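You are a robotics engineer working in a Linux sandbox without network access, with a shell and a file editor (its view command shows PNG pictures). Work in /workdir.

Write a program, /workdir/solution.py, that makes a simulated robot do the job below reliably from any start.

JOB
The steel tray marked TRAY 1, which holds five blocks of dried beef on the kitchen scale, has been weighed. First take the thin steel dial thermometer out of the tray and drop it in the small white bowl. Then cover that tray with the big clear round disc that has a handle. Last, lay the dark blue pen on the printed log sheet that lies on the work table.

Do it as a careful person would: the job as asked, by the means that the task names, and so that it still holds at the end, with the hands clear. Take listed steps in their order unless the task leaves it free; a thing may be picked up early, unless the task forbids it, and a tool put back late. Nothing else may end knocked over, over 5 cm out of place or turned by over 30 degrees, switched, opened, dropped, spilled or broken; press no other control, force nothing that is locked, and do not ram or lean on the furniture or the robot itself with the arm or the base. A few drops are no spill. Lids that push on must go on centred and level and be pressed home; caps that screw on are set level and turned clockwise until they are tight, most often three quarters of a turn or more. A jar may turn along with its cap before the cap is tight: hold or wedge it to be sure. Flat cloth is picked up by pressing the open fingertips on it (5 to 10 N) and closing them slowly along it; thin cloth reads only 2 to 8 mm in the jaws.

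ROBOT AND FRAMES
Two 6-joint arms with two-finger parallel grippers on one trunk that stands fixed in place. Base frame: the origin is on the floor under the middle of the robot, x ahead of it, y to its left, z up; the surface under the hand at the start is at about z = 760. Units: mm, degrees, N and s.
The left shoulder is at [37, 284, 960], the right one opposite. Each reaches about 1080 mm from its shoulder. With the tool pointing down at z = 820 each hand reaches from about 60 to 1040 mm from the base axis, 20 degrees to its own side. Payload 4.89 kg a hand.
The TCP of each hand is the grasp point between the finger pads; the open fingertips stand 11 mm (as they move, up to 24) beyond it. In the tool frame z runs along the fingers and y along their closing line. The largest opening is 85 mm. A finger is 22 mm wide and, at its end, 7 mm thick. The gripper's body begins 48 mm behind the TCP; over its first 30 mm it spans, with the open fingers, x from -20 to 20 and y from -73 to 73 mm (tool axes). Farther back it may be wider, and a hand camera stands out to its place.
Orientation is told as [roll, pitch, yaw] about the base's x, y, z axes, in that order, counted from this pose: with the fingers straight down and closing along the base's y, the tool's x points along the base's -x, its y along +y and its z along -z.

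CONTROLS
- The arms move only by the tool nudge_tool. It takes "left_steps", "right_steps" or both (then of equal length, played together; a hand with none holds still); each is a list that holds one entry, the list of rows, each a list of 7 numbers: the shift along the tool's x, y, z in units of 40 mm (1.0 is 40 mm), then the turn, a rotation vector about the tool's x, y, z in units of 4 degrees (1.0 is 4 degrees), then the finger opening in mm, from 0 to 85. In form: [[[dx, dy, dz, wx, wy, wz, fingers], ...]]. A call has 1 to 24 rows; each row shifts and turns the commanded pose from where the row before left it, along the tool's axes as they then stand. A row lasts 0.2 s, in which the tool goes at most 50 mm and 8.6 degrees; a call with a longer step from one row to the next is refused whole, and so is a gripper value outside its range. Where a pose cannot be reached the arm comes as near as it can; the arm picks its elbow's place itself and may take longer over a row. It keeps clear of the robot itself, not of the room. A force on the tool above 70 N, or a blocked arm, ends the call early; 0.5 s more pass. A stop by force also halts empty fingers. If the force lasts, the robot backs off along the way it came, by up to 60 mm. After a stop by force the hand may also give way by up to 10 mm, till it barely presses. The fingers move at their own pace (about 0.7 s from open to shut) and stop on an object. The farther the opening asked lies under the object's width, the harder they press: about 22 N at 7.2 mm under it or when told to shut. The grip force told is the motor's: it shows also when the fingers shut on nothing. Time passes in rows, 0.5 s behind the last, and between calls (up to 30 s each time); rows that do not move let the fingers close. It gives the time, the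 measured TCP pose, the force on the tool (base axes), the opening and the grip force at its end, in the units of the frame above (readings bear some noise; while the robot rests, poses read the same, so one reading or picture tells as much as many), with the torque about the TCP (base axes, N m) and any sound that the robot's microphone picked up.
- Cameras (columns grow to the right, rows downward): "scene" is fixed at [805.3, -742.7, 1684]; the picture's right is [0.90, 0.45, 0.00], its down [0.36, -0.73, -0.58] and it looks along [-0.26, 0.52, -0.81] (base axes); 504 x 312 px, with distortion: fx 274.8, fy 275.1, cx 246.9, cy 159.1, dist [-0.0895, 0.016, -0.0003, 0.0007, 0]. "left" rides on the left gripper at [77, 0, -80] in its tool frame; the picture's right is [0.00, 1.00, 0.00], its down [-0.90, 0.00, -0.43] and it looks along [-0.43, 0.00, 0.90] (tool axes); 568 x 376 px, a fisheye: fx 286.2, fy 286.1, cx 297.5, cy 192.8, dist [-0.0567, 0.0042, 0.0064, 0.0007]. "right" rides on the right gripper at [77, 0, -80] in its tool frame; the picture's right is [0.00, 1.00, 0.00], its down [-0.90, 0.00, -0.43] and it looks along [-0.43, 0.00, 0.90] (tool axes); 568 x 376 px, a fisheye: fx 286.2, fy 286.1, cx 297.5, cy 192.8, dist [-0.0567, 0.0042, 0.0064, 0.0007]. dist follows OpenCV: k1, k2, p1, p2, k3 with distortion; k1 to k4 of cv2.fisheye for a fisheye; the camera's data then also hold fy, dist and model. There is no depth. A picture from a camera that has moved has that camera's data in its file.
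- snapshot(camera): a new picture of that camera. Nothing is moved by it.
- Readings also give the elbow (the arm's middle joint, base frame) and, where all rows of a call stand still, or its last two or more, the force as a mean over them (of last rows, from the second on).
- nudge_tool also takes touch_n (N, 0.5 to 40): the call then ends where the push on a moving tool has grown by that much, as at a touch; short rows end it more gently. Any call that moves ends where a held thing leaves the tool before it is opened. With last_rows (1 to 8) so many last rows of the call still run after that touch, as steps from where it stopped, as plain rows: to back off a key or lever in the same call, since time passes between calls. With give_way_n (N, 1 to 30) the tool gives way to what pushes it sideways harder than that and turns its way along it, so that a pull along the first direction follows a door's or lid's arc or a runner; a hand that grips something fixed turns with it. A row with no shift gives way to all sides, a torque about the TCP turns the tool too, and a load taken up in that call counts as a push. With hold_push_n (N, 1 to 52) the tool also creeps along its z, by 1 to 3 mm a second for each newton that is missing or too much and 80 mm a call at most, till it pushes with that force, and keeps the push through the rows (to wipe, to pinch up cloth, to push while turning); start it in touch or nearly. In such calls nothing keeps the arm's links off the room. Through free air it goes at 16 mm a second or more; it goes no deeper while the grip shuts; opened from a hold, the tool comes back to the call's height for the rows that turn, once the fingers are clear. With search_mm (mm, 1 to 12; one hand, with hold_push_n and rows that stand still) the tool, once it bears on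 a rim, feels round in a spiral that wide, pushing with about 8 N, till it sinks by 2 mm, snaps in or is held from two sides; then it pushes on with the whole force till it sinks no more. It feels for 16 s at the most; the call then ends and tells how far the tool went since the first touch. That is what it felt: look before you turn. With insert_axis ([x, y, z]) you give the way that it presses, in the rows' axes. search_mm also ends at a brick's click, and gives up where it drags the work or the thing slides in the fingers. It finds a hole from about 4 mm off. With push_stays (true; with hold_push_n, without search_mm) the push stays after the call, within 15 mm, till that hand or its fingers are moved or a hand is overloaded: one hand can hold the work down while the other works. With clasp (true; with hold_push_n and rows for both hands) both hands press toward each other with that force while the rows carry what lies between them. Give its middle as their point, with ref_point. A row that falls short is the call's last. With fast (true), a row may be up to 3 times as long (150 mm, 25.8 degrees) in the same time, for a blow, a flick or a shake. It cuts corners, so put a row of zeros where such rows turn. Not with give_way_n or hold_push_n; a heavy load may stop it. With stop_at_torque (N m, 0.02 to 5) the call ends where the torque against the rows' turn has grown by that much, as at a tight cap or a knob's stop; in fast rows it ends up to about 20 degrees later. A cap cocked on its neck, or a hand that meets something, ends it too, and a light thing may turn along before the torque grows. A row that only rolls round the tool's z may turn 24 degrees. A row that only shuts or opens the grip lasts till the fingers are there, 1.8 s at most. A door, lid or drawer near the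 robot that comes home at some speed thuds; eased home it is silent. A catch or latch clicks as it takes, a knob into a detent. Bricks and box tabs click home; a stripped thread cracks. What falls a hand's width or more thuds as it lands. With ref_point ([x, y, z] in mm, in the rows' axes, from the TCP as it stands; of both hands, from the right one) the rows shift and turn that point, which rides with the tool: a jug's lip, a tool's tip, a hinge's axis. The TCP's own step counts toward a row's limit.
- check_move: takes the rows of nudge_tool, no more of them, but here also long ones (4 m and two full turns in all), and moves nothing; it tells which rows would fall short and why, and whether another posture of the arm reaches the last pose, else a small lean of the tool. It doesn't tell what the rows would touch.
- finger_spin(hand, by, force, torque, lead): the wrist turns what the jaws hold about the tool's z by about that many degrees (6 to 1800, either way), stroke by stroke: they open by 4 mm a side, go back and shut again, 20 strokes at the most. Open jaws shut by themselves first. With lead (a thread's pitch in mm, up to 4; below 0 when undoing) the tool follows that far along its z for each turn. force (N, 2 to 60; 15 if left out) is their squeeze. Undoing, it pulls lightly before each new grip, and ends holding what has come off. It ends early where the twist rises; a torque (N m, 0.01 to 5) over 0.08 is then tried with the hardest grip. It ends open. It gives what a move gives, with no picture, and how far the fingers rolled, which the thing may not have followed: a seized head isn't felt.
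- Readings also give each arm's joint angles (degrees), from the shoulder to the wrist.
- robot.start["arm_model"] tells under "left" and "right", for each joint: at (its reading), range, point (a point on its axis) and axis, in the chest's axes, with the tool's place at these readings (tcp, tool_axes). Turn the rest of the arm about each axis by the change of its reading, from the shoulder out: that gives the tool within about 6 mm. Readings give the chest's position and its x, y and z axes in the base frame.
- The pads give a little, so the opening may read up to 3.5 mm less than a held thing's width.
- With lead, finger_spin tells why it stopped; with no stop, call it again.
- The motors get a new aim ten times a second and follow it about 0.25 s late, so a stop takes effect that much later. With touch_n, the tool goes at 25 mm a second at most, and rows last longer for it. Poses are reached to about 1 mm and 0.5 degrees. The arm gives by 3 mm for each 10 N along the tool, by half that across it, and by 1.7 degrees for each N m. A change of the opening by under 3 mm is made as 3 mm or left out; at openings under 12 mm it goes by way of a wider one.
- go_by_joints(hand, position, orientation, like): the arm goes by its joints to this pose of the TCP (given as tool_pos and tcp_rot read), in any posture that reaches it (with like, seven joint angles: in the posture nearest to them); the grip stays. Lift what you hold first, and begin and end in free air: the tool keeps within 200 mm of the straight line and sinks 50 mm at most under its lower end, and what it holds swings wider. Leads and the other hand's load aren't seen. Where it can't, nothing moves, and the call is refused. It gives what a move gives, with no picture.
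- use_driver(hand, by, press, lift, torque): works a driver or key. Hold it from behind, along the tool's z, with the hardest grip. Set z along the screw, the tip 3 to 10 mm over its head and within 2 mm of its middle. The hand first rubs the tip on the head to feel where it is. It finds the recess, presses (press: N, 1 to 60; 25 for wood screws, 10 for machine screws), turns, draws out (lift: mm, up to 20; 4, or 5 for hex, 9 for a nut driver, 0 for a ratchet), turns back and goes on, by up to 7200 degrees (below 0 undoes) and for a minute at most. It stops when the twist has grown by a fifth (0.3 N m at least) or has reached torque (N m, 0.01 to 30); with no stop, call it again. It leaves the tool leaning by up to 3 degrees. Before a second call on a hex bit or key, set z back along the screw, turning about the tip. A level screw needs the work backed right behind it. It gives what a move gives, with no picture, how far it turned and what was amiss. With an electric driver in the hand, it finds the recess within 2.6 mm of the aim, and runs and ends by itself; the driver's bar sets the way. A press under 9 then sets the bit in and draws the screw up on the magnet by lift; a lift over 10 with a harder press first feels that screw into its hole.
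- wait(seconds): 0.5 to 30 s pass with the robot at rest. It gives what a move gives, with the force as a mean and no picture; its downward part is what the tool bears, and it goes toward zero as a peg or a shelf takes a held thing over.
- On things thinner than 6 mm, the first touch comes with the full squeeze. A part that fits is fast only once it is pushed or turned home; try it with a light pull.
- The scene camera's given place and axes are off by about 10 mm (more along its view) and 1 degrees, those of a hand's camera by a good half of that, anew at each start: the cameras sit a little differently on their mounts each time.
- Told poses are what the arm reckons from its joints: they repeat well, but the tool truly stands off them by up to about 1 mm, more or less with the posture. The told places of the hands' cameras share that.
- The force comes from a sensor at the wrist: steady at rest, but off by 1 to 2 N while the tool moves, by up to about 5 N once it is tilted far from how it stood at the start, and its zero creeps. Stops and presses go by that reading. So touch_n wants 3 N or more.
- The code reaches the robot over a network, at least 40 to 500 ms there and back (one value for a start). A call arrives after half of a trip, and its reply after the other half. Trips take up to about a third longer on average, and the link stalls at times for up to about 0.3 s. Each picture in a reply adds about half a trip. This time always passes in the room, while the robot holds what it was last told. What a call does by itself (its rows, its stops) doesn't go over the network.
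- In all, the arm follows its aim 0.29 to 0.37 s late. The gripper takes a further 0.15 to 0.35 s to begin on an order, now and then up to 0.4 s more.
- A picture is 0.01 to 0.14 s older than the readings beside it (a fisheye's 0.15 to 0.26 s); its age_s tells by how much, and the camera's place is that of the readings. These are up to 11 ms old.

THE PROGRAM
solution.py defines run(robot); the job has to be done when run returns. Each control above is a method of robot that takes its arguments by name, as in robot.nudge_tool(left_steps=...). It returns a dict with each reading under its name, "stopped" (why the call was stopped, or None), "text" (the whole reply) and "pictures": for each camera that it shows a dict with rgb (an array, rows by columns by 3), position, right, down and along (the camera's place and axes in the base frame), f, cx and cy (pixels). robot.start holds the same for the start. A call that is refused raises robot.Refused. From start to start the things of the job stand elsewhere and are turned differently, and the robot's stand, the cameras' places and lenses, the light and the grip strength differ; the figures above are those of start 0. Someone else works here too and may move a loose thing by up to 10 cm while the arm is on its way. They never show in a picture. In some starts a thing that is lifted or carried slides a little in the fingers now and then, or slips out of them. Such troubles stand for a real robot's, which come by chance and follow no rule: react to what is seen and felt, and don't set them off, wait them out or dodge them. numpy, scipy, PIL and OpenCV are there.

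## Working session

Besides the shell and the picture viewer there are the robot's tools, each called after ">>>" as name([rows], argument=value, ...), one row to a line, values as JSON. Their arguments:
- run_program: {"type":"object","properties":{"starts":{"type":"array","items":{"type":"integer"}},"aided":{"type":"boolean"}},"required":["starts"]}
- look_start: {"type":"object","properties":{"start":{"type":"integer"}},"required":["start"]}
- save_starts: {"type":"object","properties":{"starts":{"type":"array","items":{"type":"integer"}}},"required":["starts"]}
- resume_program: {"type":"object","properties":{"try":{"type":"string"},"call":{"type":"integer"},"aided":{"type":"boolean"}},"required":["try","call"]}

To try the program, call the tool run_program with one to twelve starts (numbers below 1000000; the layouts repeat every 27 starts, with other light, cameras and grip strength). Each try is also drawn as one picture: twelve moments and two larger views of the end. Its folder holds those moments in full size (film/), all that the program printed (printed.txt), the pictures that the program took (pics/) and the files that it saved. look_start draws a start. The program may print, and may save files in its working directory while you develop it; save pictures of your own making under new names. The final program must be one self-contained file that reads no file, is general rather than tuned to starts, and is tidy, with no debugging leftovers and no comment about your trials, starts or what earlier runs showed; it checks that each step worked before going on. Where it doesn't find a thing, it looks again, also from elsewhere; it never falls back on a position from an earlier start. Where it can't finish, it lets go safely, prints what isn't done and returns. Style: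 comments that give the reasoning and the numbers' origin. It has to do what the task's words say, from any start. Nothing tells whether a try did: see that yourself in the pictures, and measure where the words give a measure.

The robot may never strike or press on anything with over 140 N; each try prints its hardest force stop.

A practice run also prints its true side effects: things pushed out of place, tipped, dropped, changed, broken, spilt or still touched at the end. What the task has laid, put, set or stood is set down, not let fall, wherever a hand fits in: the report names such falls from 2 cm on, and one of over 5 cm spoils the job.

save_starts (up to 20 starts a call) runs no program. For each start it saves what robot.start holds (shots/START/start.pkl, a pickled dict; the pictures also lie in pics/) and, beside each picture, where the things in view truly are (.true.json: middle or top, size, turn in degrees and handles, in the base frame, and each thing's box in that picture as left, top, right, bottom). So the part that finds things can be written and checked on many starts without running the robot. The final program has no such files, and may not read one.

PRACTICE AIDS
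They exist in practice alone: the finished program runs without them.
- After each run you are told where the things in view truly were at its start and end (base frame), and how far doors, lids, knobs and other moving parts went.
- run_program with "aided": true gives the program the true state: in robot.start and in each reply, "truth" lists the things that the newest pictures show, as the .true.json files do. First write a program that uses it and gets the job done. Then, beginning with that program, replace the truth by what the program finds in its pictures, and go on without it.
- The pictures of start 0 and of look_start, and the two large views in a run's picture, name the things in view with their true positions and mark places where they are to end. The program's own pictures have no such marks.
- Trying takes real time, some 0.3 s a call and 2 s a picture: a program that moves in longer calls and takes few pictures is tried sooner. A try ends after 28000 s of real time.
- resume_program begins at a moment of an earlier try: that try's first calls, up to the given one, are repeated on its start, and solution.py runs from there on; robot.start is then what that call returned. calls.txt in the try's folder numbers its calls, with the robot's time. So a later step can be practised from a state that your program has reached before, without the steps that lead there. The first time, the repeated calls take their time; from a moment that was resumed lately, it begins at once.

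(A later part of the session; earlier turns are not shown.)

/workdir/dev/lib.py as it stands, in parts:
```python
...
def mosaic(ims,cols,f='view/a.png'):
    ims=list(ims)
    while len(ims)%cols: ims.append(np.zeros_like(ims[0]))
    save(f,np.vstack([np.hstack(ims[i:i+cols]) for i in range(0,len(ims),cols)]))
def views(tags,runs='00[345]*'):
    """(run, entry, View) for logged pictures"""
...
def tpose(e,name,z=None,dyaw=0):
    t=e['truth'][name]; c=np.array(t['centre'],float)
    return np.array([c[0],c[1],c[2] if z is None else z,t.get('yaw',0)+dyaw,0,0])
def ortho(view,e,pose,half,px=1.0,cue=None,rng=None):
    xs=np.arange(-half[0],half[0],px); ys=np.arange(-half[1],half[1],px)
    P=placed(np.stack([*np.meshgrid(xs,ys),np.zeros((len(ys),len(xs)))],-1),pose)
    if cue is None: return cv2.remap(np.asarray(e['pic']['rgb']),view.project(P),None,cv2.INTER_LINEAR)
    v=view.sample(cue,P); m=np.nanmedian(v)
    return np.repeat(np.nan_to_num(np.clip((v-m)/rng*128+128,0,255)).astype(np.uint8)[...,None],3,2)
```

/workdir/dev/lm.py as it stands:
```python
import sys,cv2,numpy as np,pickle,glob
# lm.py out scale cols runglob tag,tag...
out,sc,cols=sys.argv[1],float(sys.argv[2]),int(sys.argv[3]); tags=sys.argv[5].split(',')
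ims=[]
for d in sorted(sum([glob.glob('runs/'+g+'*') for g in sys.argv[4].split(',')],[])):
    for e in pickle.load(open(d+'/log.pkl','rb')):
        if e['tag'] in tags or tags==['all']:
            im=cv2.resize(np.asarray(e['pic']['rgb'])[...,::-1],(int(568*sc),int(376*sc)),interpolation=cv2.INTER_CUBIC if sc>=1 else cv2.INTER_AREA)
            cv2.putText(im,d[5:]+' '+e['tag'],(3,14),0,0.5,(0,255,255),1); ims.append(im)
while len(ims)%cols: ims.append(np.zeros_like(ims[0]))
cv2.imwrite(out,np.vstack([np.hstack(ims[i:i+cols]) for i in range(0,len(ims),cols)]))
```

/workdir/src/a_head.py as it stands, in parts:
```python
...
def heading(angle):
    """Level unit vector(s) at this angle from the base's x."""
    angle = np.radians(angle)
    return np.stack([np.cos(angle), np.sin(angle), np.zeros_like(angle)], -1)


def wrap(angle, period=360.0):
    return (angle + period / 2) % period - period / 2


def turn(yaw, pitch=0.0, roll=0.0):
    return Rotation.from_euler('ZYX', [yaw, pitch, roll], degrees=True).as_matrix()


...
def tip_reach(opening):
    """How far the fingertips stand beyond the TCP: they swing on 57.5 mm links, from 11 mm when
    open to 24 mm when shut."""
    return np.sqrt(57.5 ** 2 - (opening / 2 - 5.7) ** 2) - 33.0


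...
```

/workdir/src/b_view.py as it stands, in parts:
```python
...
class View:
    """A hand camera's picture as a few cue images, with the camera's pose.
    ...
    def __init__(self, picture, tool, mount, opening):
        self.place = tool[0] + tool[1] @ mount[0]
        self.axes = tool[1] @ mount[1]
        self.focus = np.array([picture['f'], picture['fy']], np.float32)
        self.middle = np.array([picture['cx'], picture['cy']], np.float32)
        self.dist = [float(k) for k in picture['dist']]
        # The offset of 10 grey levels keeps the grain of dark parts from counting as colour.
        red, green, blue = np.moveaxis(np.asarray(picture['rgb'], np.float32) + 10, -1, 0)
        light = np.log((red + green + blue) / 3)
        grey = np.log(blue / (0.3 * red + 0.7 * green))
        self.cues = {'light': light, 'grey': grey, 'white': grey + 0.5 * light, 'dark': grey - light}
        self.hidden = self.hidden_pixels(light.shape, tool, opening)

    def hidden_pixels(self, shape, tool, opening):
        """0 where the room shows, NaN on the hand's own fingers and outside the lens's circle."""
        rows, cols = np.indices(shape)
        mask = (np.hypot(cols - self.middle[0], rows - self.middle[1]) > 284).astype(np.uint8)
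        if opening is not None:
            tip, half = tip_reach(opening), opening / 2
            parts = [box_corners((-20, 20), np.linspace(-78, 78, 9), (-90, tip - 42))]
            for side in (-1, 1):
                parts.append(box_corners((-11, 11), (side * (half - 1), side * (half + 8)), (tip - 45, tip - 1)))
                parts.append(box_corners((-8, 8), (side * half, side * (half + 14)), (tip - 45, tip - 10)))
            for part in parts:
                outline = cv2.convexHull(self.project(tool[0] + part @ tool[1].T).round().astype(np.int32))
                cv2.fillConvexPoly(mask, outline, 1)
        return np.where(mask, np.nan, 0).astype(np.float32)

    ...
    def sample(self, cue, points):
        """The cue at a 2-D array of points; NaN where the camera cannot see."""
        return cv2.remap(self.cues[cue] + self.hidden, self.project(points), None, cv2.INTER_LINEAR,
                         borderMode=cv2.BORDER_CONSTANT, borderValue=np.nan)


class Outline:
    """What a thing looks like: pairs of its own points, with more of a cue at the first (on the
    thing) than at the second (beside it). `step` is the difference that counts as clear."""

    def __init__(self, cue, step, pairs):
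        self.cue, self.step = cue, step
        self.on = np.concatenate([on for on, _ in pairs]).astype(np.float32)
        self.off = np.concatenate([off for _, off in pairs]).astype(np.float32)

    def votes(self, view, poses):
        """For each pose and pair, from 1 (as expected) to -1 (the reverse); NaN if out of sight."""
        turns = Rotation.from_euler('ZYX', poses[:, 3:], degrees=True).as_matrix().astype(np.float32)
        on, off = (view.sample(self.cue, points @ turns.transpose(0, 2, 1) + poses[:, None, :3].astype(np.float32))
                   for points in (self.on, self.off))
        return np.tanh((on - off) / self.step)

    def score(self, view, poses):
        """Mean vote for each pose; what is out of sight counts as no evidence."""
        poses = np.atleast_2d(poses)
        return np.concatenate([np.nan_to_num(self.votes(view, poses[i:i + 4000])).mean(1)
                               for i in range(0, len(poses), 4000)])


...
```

View /workdir/view/a.png

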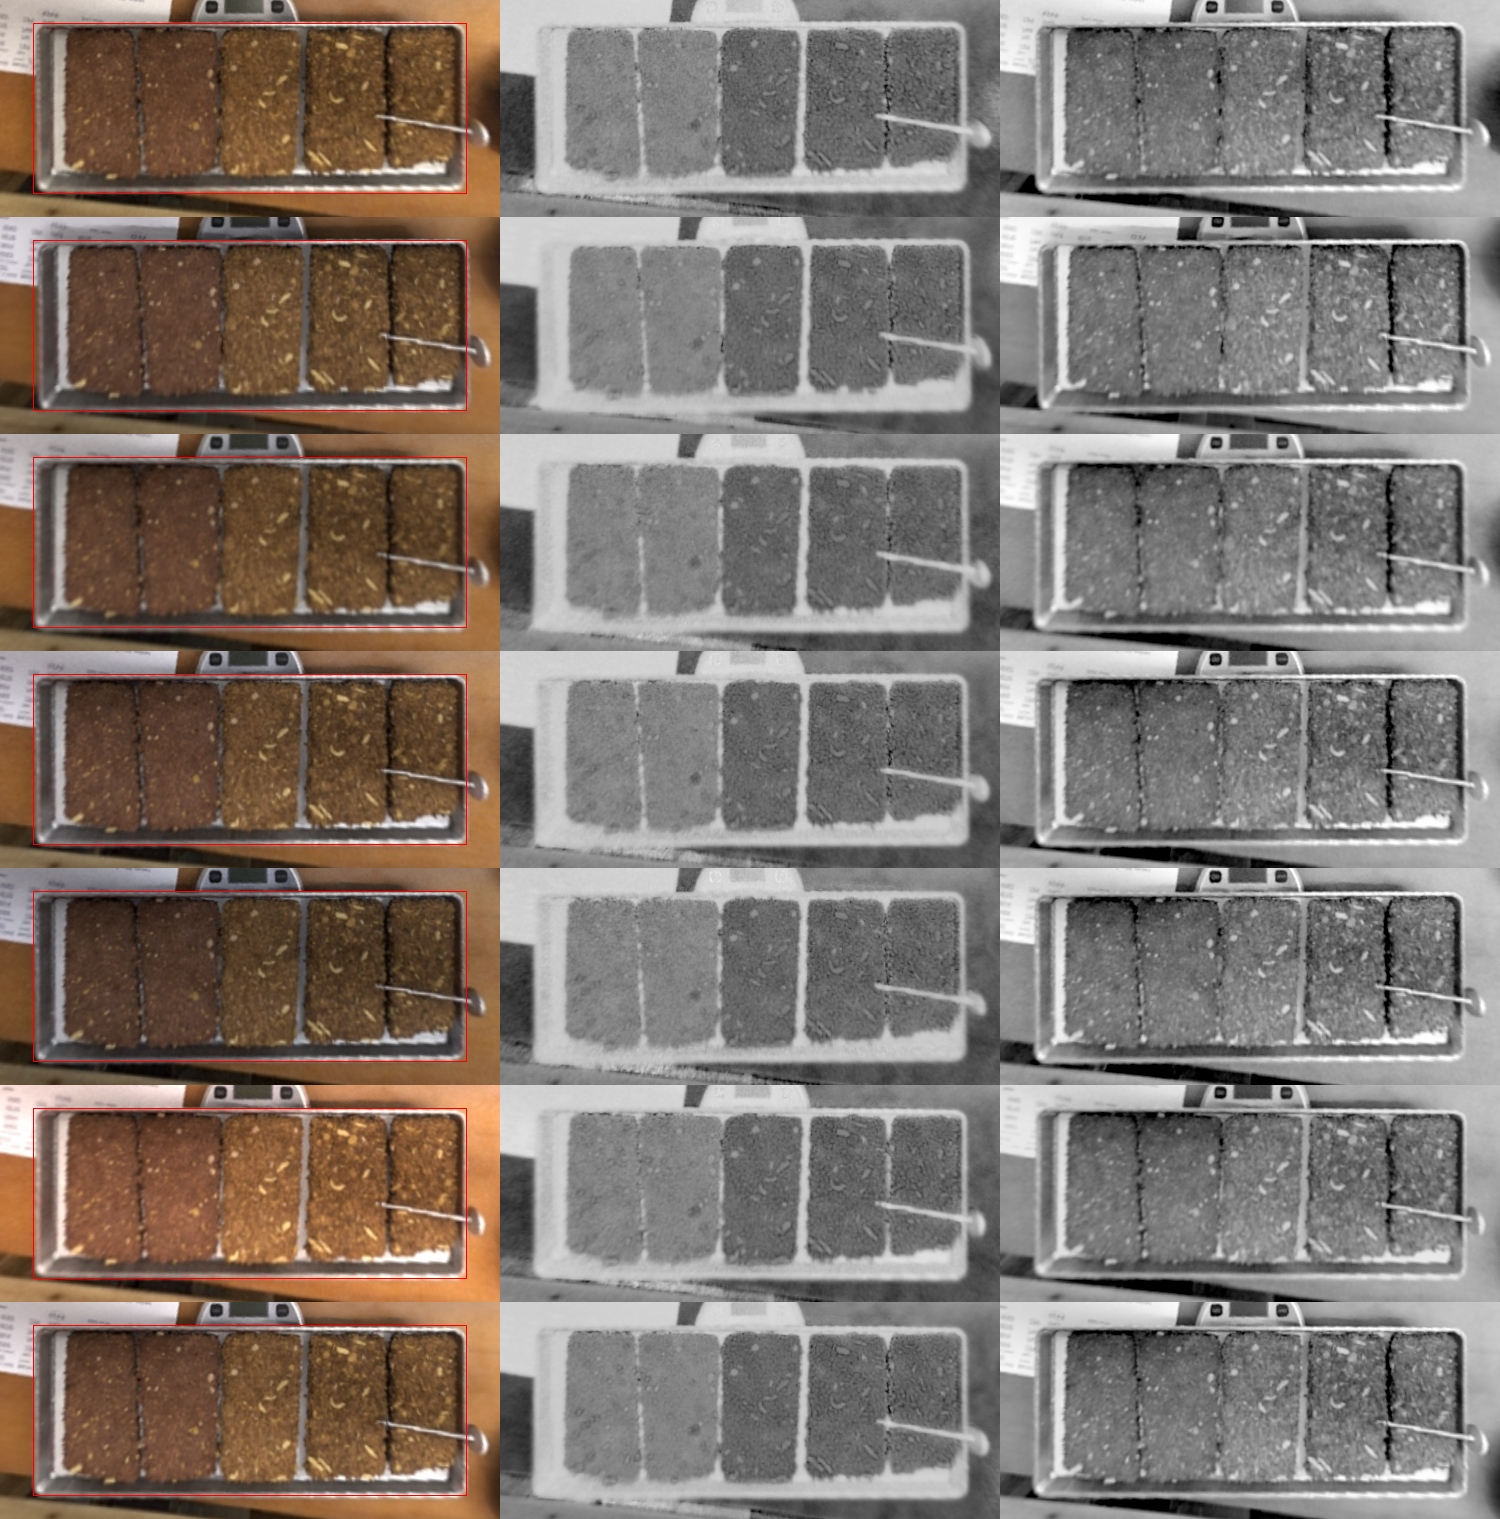

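View /workdir/view/b.png

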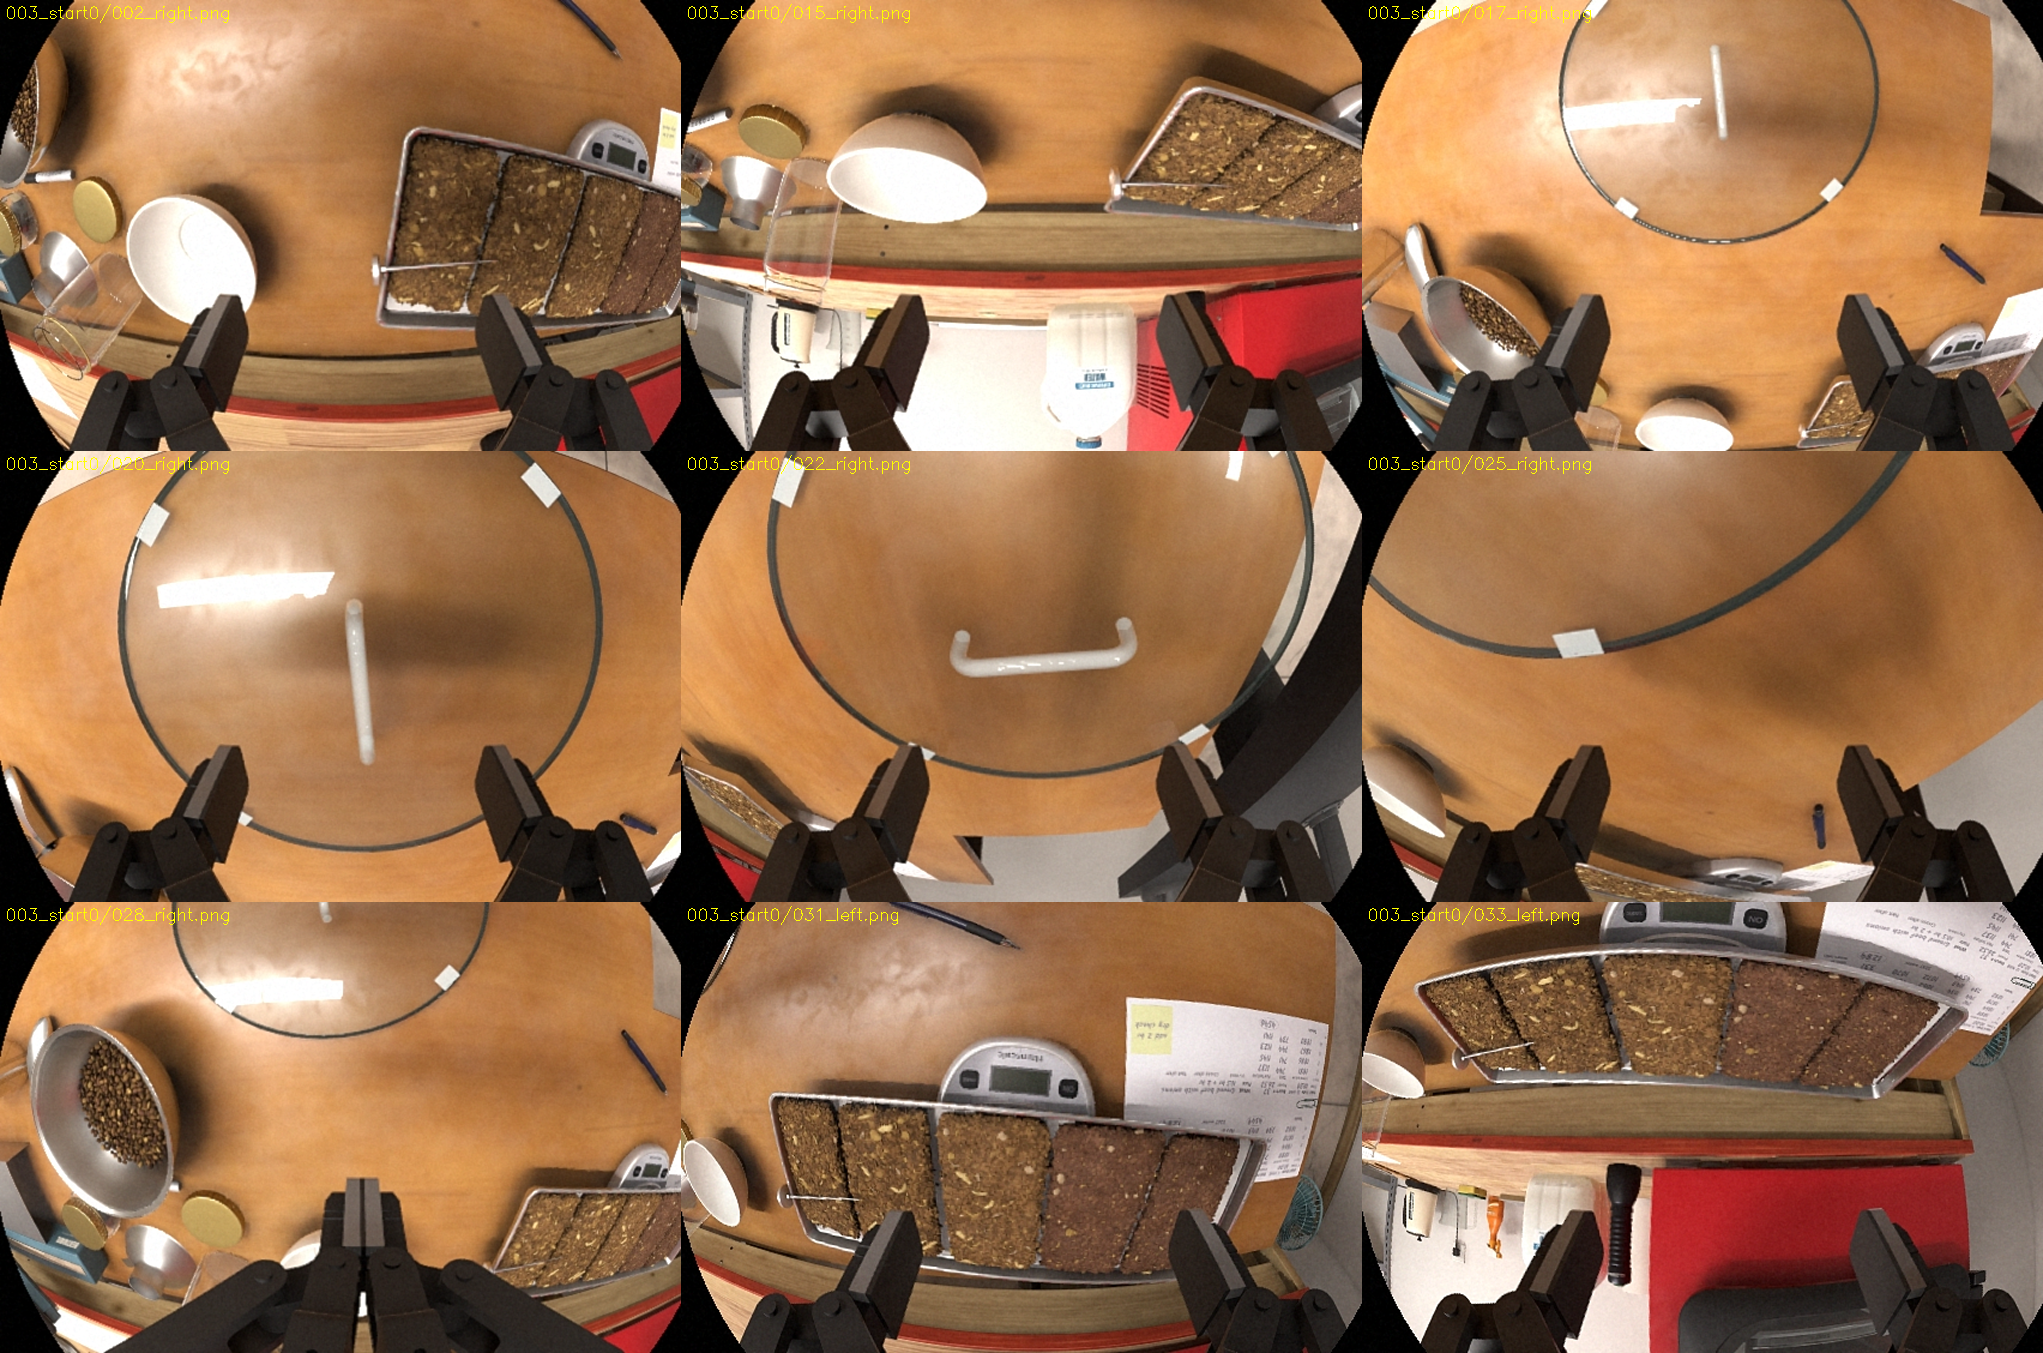

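```bash
cd /workdir; sed -i 's/xs=np.arange(-half\[0\],half\[0\],px); ys=np.arange(-half\[1\],half\[1\],px)/xs=np.arange(round(2*half[0]\/px))*px-half[0]; ys=np.arange(round(2*half[1]\/px))*px-half[1]/' dev/lib.py; python - <<'E'
exec(open('dev/lib.py').read())
ims=[]
for d,e,v in views('discview'):
    p=tpose(e,'clear baffle disc',766)
    for cue,r in((None,0),('grey',.6),('light',1)):
        ims.append(ortho(v,e,p,(175,175),1.75,cue,r))
    p[2]=790.5
    for cue,r in((None,0),('grey',.6),('light',1)):
        ims.append(ortho(v,e,p,(62.5,62.5),.625,cue,r))
mosaic(ims,6)
E
python dev/lm.py view/b.png 0.6 5 004,005_start3,005_start7,005_start8 disc1,disc2,disc4,disc6,disc7
```

```text
(no output)
```

View /workdir/view/a.png

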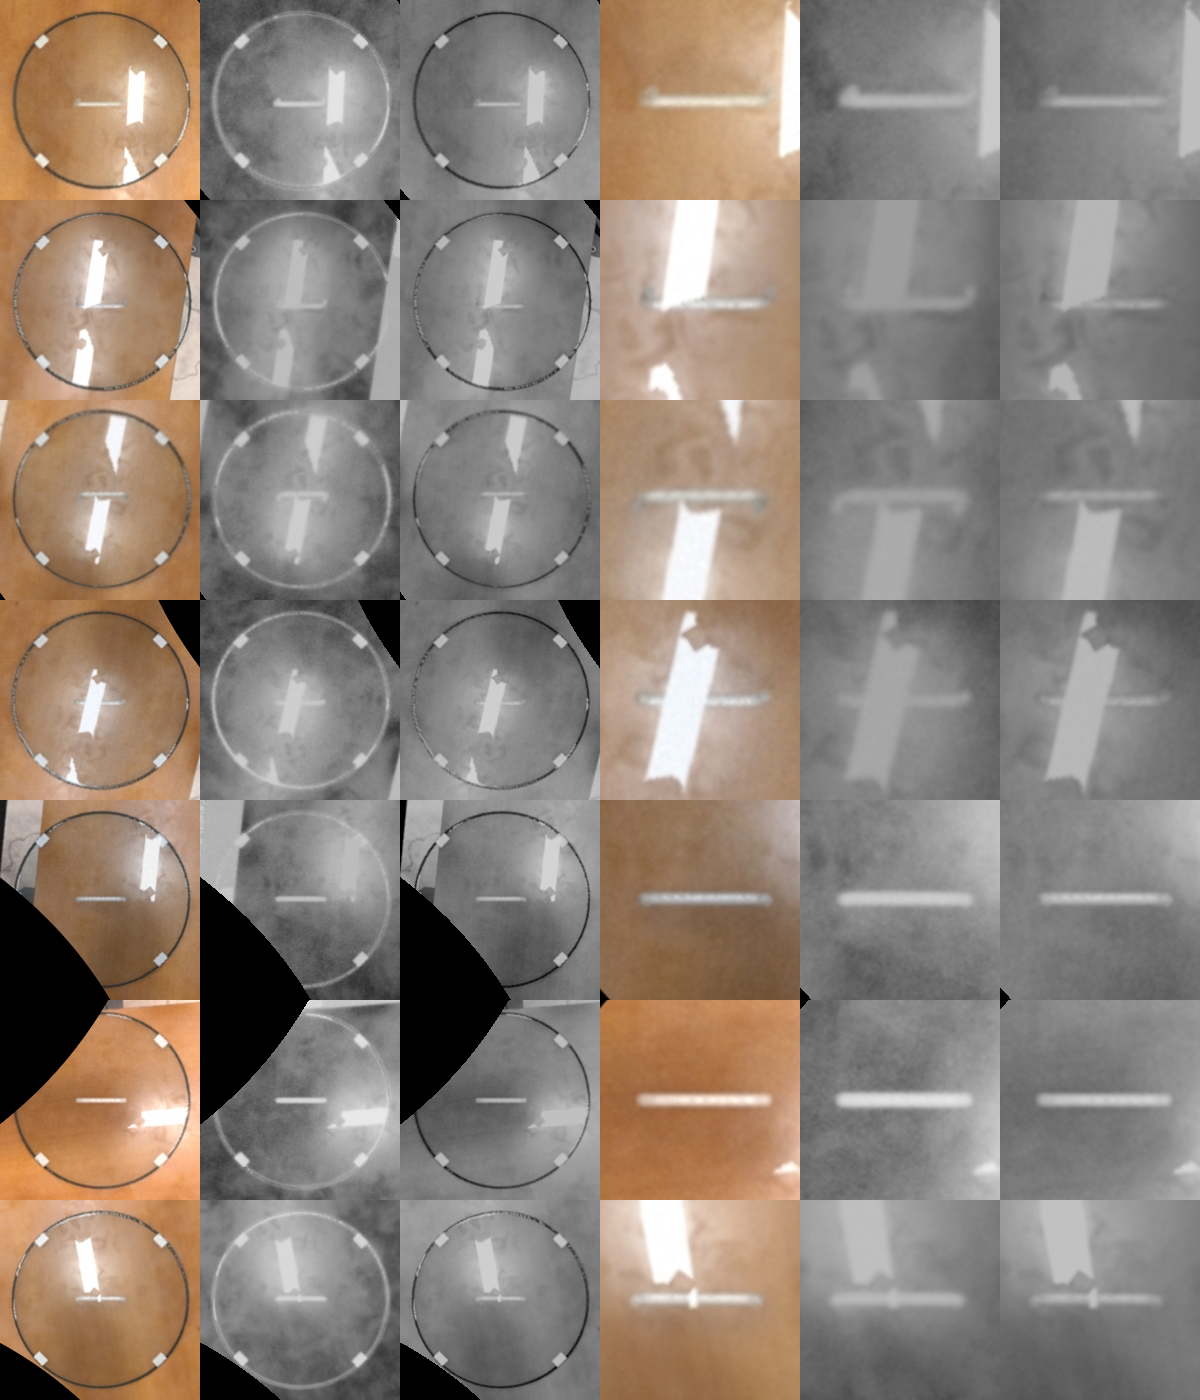

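View /workdir/view/b.png

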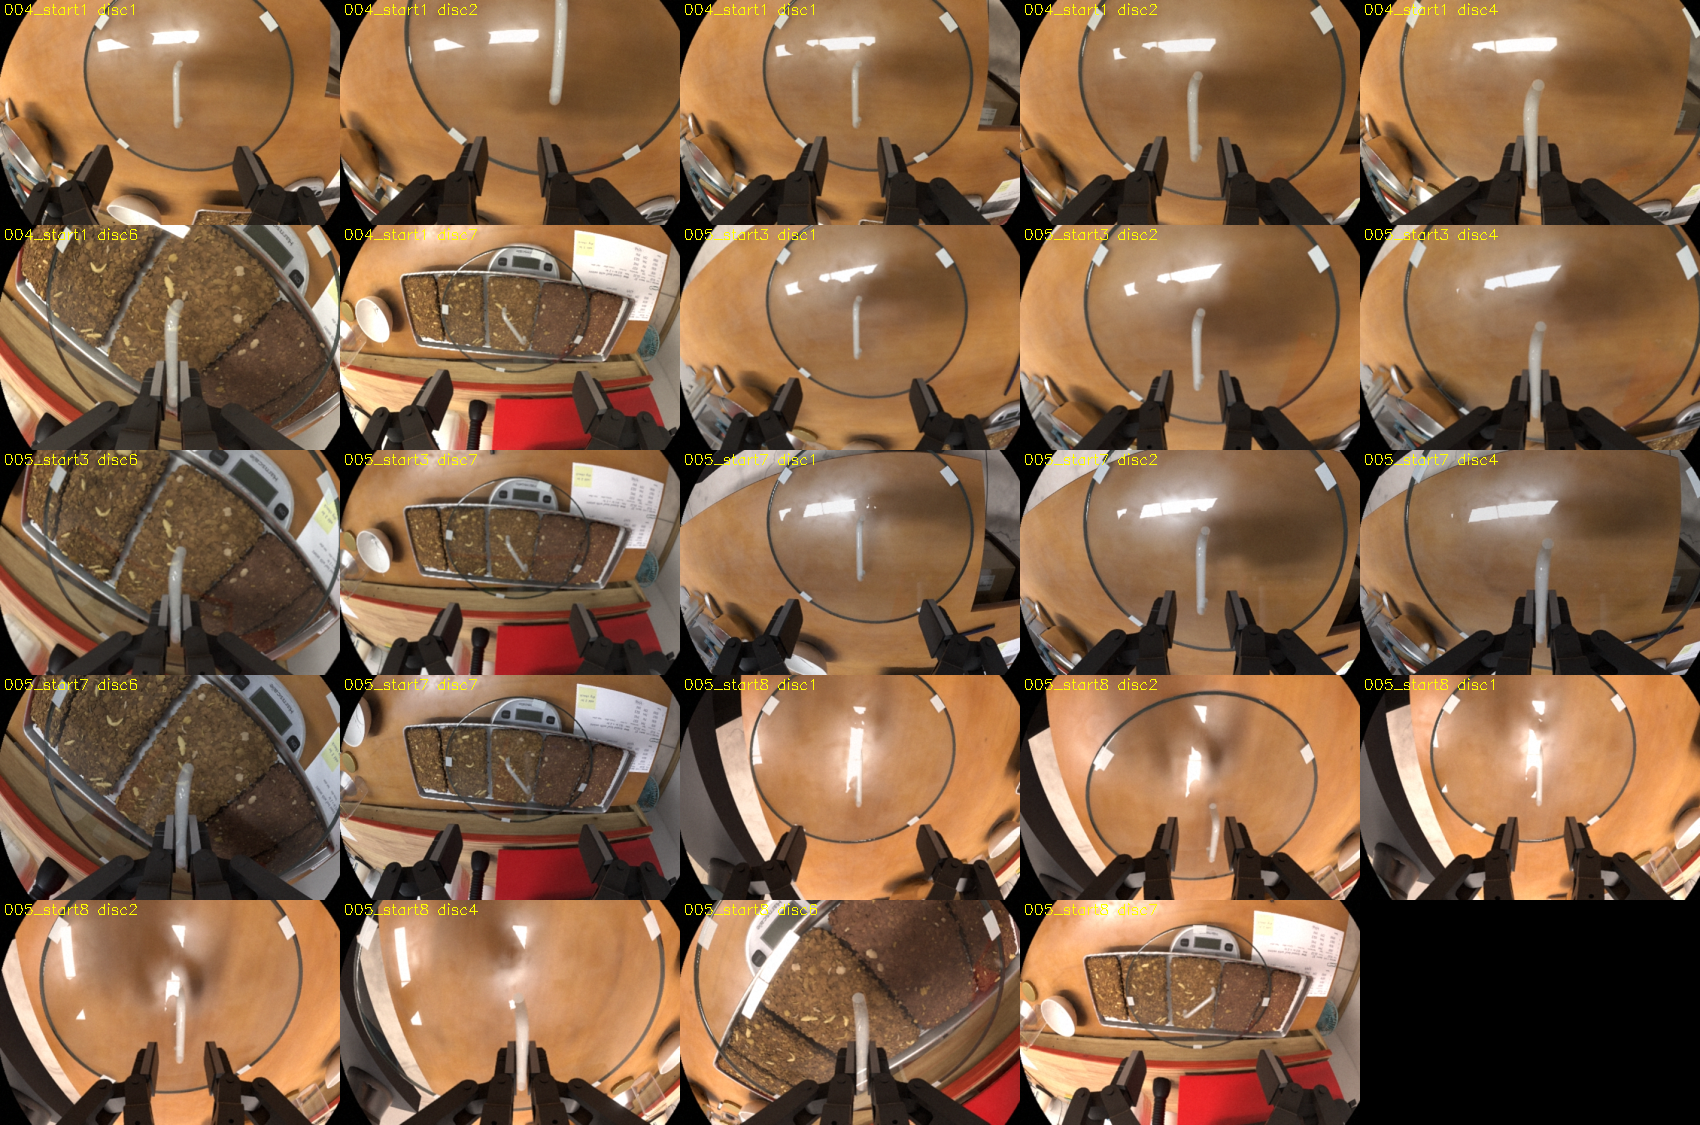

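```bash
cd /workdir; python - <<'E'
s=open('/workdir/src/b_view.py').read()
a=s.index('class Outline:')
s=s[:a]+'''# An outline tells what a thing looks like, as a list of marks (cue, step, probes). A probe is a
# row of the thing's own points: at the first there is more of the cue than at each of the others,
# by `step` where it shows clearly. The helpers below lay out rows at the given offsets.

def line(start, end, count, across, offsets):
    return np.linspace(start, end, count)[:, None] + np.outer(offsets, across)


def ring(radii, angles, z=0.0):
    return heading(np.asarray(angles, float))[:, None] * np.array(radii)[:, None] + z * UP


def rectangle(half, spacing, offsets):
    """Probes round a rectangle, with offsets outward, leaving out its rounded corners."""
    x, y = half
    return np.concatenate([side for s in (-1, 1) for side in (
        line((12 - x, s * y, 0), (x - 12, s * y, 0), int(2 * x / spacing), (0, s, 0), offsets),
        line((s * x, 12 - y, 0), (s * x, y - 12, 0), int(2 * y / spacing), (s, 0, 0), offsets))])


def rod(start, end, count, offsets, z=0.0):
    """Probes along the thing's x, with offsets along its y."""
    return line((start, 0, z), (end, 0, z), count, (0, 1, 0), offsets)


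def votes(view, outline, poses):
    """For each pose and probe, from 1 (as expected) to -1 (the reverse); NaN if out of sight."""
    turns = Rotation.from_euler('ZYX', poses[:, 3:], degrees=True).inv().as_matrix().astype(np.float32)
    marks = []
    for cue, step, probes in outline:
        points = probes.reshape(-1, 3).astype(np.float32) @ turns + poses[:, None, :3].astype(np.float32)
        values = view.sample(cue, points).reshape(len(poses), *probes.shape[:2])
        marks.append(np.tanh((values[..., 0] - values[..., 1:].max(-1)) / step))
    return np.concatenate(marks, 1)


def support(views, outline, poses):
    """Mean vote for each pose. What is out of sight counts as no evidence either way."""
    poses = np.atleast_2d(poses)
    return np.mean([np.concatenate([np.nan_to_num(votes(view, outline, poses[i:i + 2000])).mean(1)
                                    for i in range(0, len(poses), 2000)]) for view in views], 0)


def grid(x, y, z, yaw=(0,), pitch=(0,), roll=(0,)):
    """All poses made of these values."""
    return np.stack(np.meshgrid(x, y, z, yaw, pitch, roll, indexing='ij'), -1).reshape(-1, 6).astype(float)


def around(value, span, step):
    return value + np.arange(-int(span / step), int(span / step) + 1) * step


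def lattice(middle, radius, z, along, across, yaws=(0,), pitch=0.0, roll=0.0):
    """Poses within a circle. A long thing needs fine steps only across its length."""
    poses = grid(around(0, radius, along), around(0, radius, across), [z], yaws, [pitch], [roll])
    poses = poses[np.hypot(poses[:, 0], poses[:, 1]) <= radius]
    poses[:, :2] = (poses[:, :1] * heading(poses[:, 3]) + poses[:, 1:2] * heading(poses[:, 3] + 90))[:, :2] + middle[:2]
    return poses


def refine(score, pose, steps, halvings=3):
    """Climb to the best pose nearby, halving the steps at each top. A step of 0 fixes that part."""
    moves = grid(*[(0, -step, step) if step else (0,) for step in steps])
    for _ in range(halvings + 1):
        for _ in range(12):
            best = int(np.argmax(score(pose + moves)))
            pose = pose + moves[best]
            if best == 0:
                break
        moves = moves / 2
    return pose


def leaders(poses, scores, count):
    """The best poses that differ from each other by 15 mm or 15 degrees."""
    order, best = np.argsort(-scores)[:3000], []
    while len(order) and len(best) < count:
        best.append(poses[order[0]])
        gaps = poses[order] - best[-1]
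        order = order[(np.abs(gaps[:, :3]).max(1) > 15) | (np.abs(wrap(gaps[:, 3:])).max(1) > 15)]
    return best


def fit(views, rough, fine, poses, steps, count=4):
    """The pose with the most support, and that support: the leaders by the rough outline, which
    forgives the lattice's steps, are refined by the fine one."""
    def score(tried):
        return support(views, fine, tried)

    tops = np.array([refine(score, pose, steps) for pose in leaders(poses, support(views, rough, poses), count)])
    scores = score(tops)
    return tops[np.argmax(scores)], float(scores.max())


def finger_outline(opening):
    """The light side strips of both pads and their dark inner faces, in the tool frame."""
    tip, half, probes = tip_reach(opening) - 2.5, opening / 2, []  # the pads' ends are chamfered
    for s in (-1, 1):
        face, inner, outer, base = s * half, s * (half + 1.5), s * (half + 7), tip - 34
        probes += [line((11, inner, tip - 2), (11, inner, base + 2), 12, (0, -s, 0), (-0.7, 0.7)),
                   line((11, outer, tip - 14), (11, outer, base + 2), 8, (0, s, 0), (-0.7, 0.7)),
                   line((11, inner + s, base), (11, outer - s, base), 6, (0, 0, -1), (-1, 1)),
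                   line((8, face, tip), (-8, face, tip), 8, (0, s, -0.5), (-0.8, 0.8)),
                   line((-11, face, tip - 3), (-11, face, base + 3), 10, (0, s, 0), (-0.8, 0.8)),
                   line((11, face, tip), (11, inner + s, tip), 5, (0, 0, -1), (-1, 1))]
    return [('light', 0.4, np.concatenate(probes))]


def true_mount(shots, mount):
    """The camera's real place and axes in the tool frame, from its pictures of its own fingers.

    The told mount is off by up to 15 mm along the view. Fitting the fingers corrects it best
    just where it matters, at the fingertips. `shots` are pictures with their finger openings.
    """
    tool = np.zeros(3), np.eye(3)
    seen = [([View(picture, tool, mount, None)], finger_outline(opening)) for picture, opening in shots]

    def score(poses):
        # The fingers fix the turn only weakly, so the told one, good to about 0.6 degrees, weighs in.
        return np.mean([support(*shot, poses) for shot in seen], 0) - 0.02 * (poses[:, 3:] ** 2).sum(1)

    shifts = grid(around(0, 12, 1.0), around(0, 12, 1.0), around(0, 26, 2.0))
    shifts[:, :3] = shifts[:, :3] @ mount[1].T
    pose = refine(score, shifts[np.argmax(score(shifts))], (0.5, 0.5, 0.5, 0.3, 0.3, 0.3))
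    back = turn(*pose[3:]).T
    return (back @ (mount[0] - pose[:3]), back @ mount[1]), float(score(pose[None])[0])
'''
s=s.replace("""        self.hidden = self.hidden_pixels(light.shape, tool, opening)
""","""        hidden = self.hidden_pixels(light.shape, tool, opening)
        self.cues = {name: np.where(hidden, np.float32('nan'), cue) for name, cue in self.cues.items()}
""").replace('self.cues[cue] + self.hidden','self.cues[cue]').replace('"""0 where the room shows, NaN on the hand\'s own fingers and outside the lens\'s circle."""','"""The hand\'s own fingers, and the corners outside the lens\'s circle."""').replace("return np.where(mask, np.nan, 0).astype(np.float32)","return mask > 0")
open('/workdir/src/b_view.py','w').write(s)
E
python - <<'E'
exec(open('dev/lib.py').read())
ims=[]
for d,e,v in views('penview,pen1,pen2','00[45]_start[1378]'):
    p=tpose(e,'ballpoint pen',765)
    for cue,r in((None,0),('grey',.6),('light',1),('dark',1.5)):
        ims.append(ortho(v,e,p,(95,17),.5,cue,r))
mosaic(ims,4)
ims=[]
for d,e,v in views('bowlview,th1,th2','00[45]_start[1378]'):
    p=tpose(e,'dial thermometer',819,90)
    for cue,r in((None,0),('grey',.6),('light',1)):
        ims.append(ortho(v,e,p,(80,22),.333,cue,r))
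mosaic(ims,3,'view/b.png')
E
```

```text
(no output)
```

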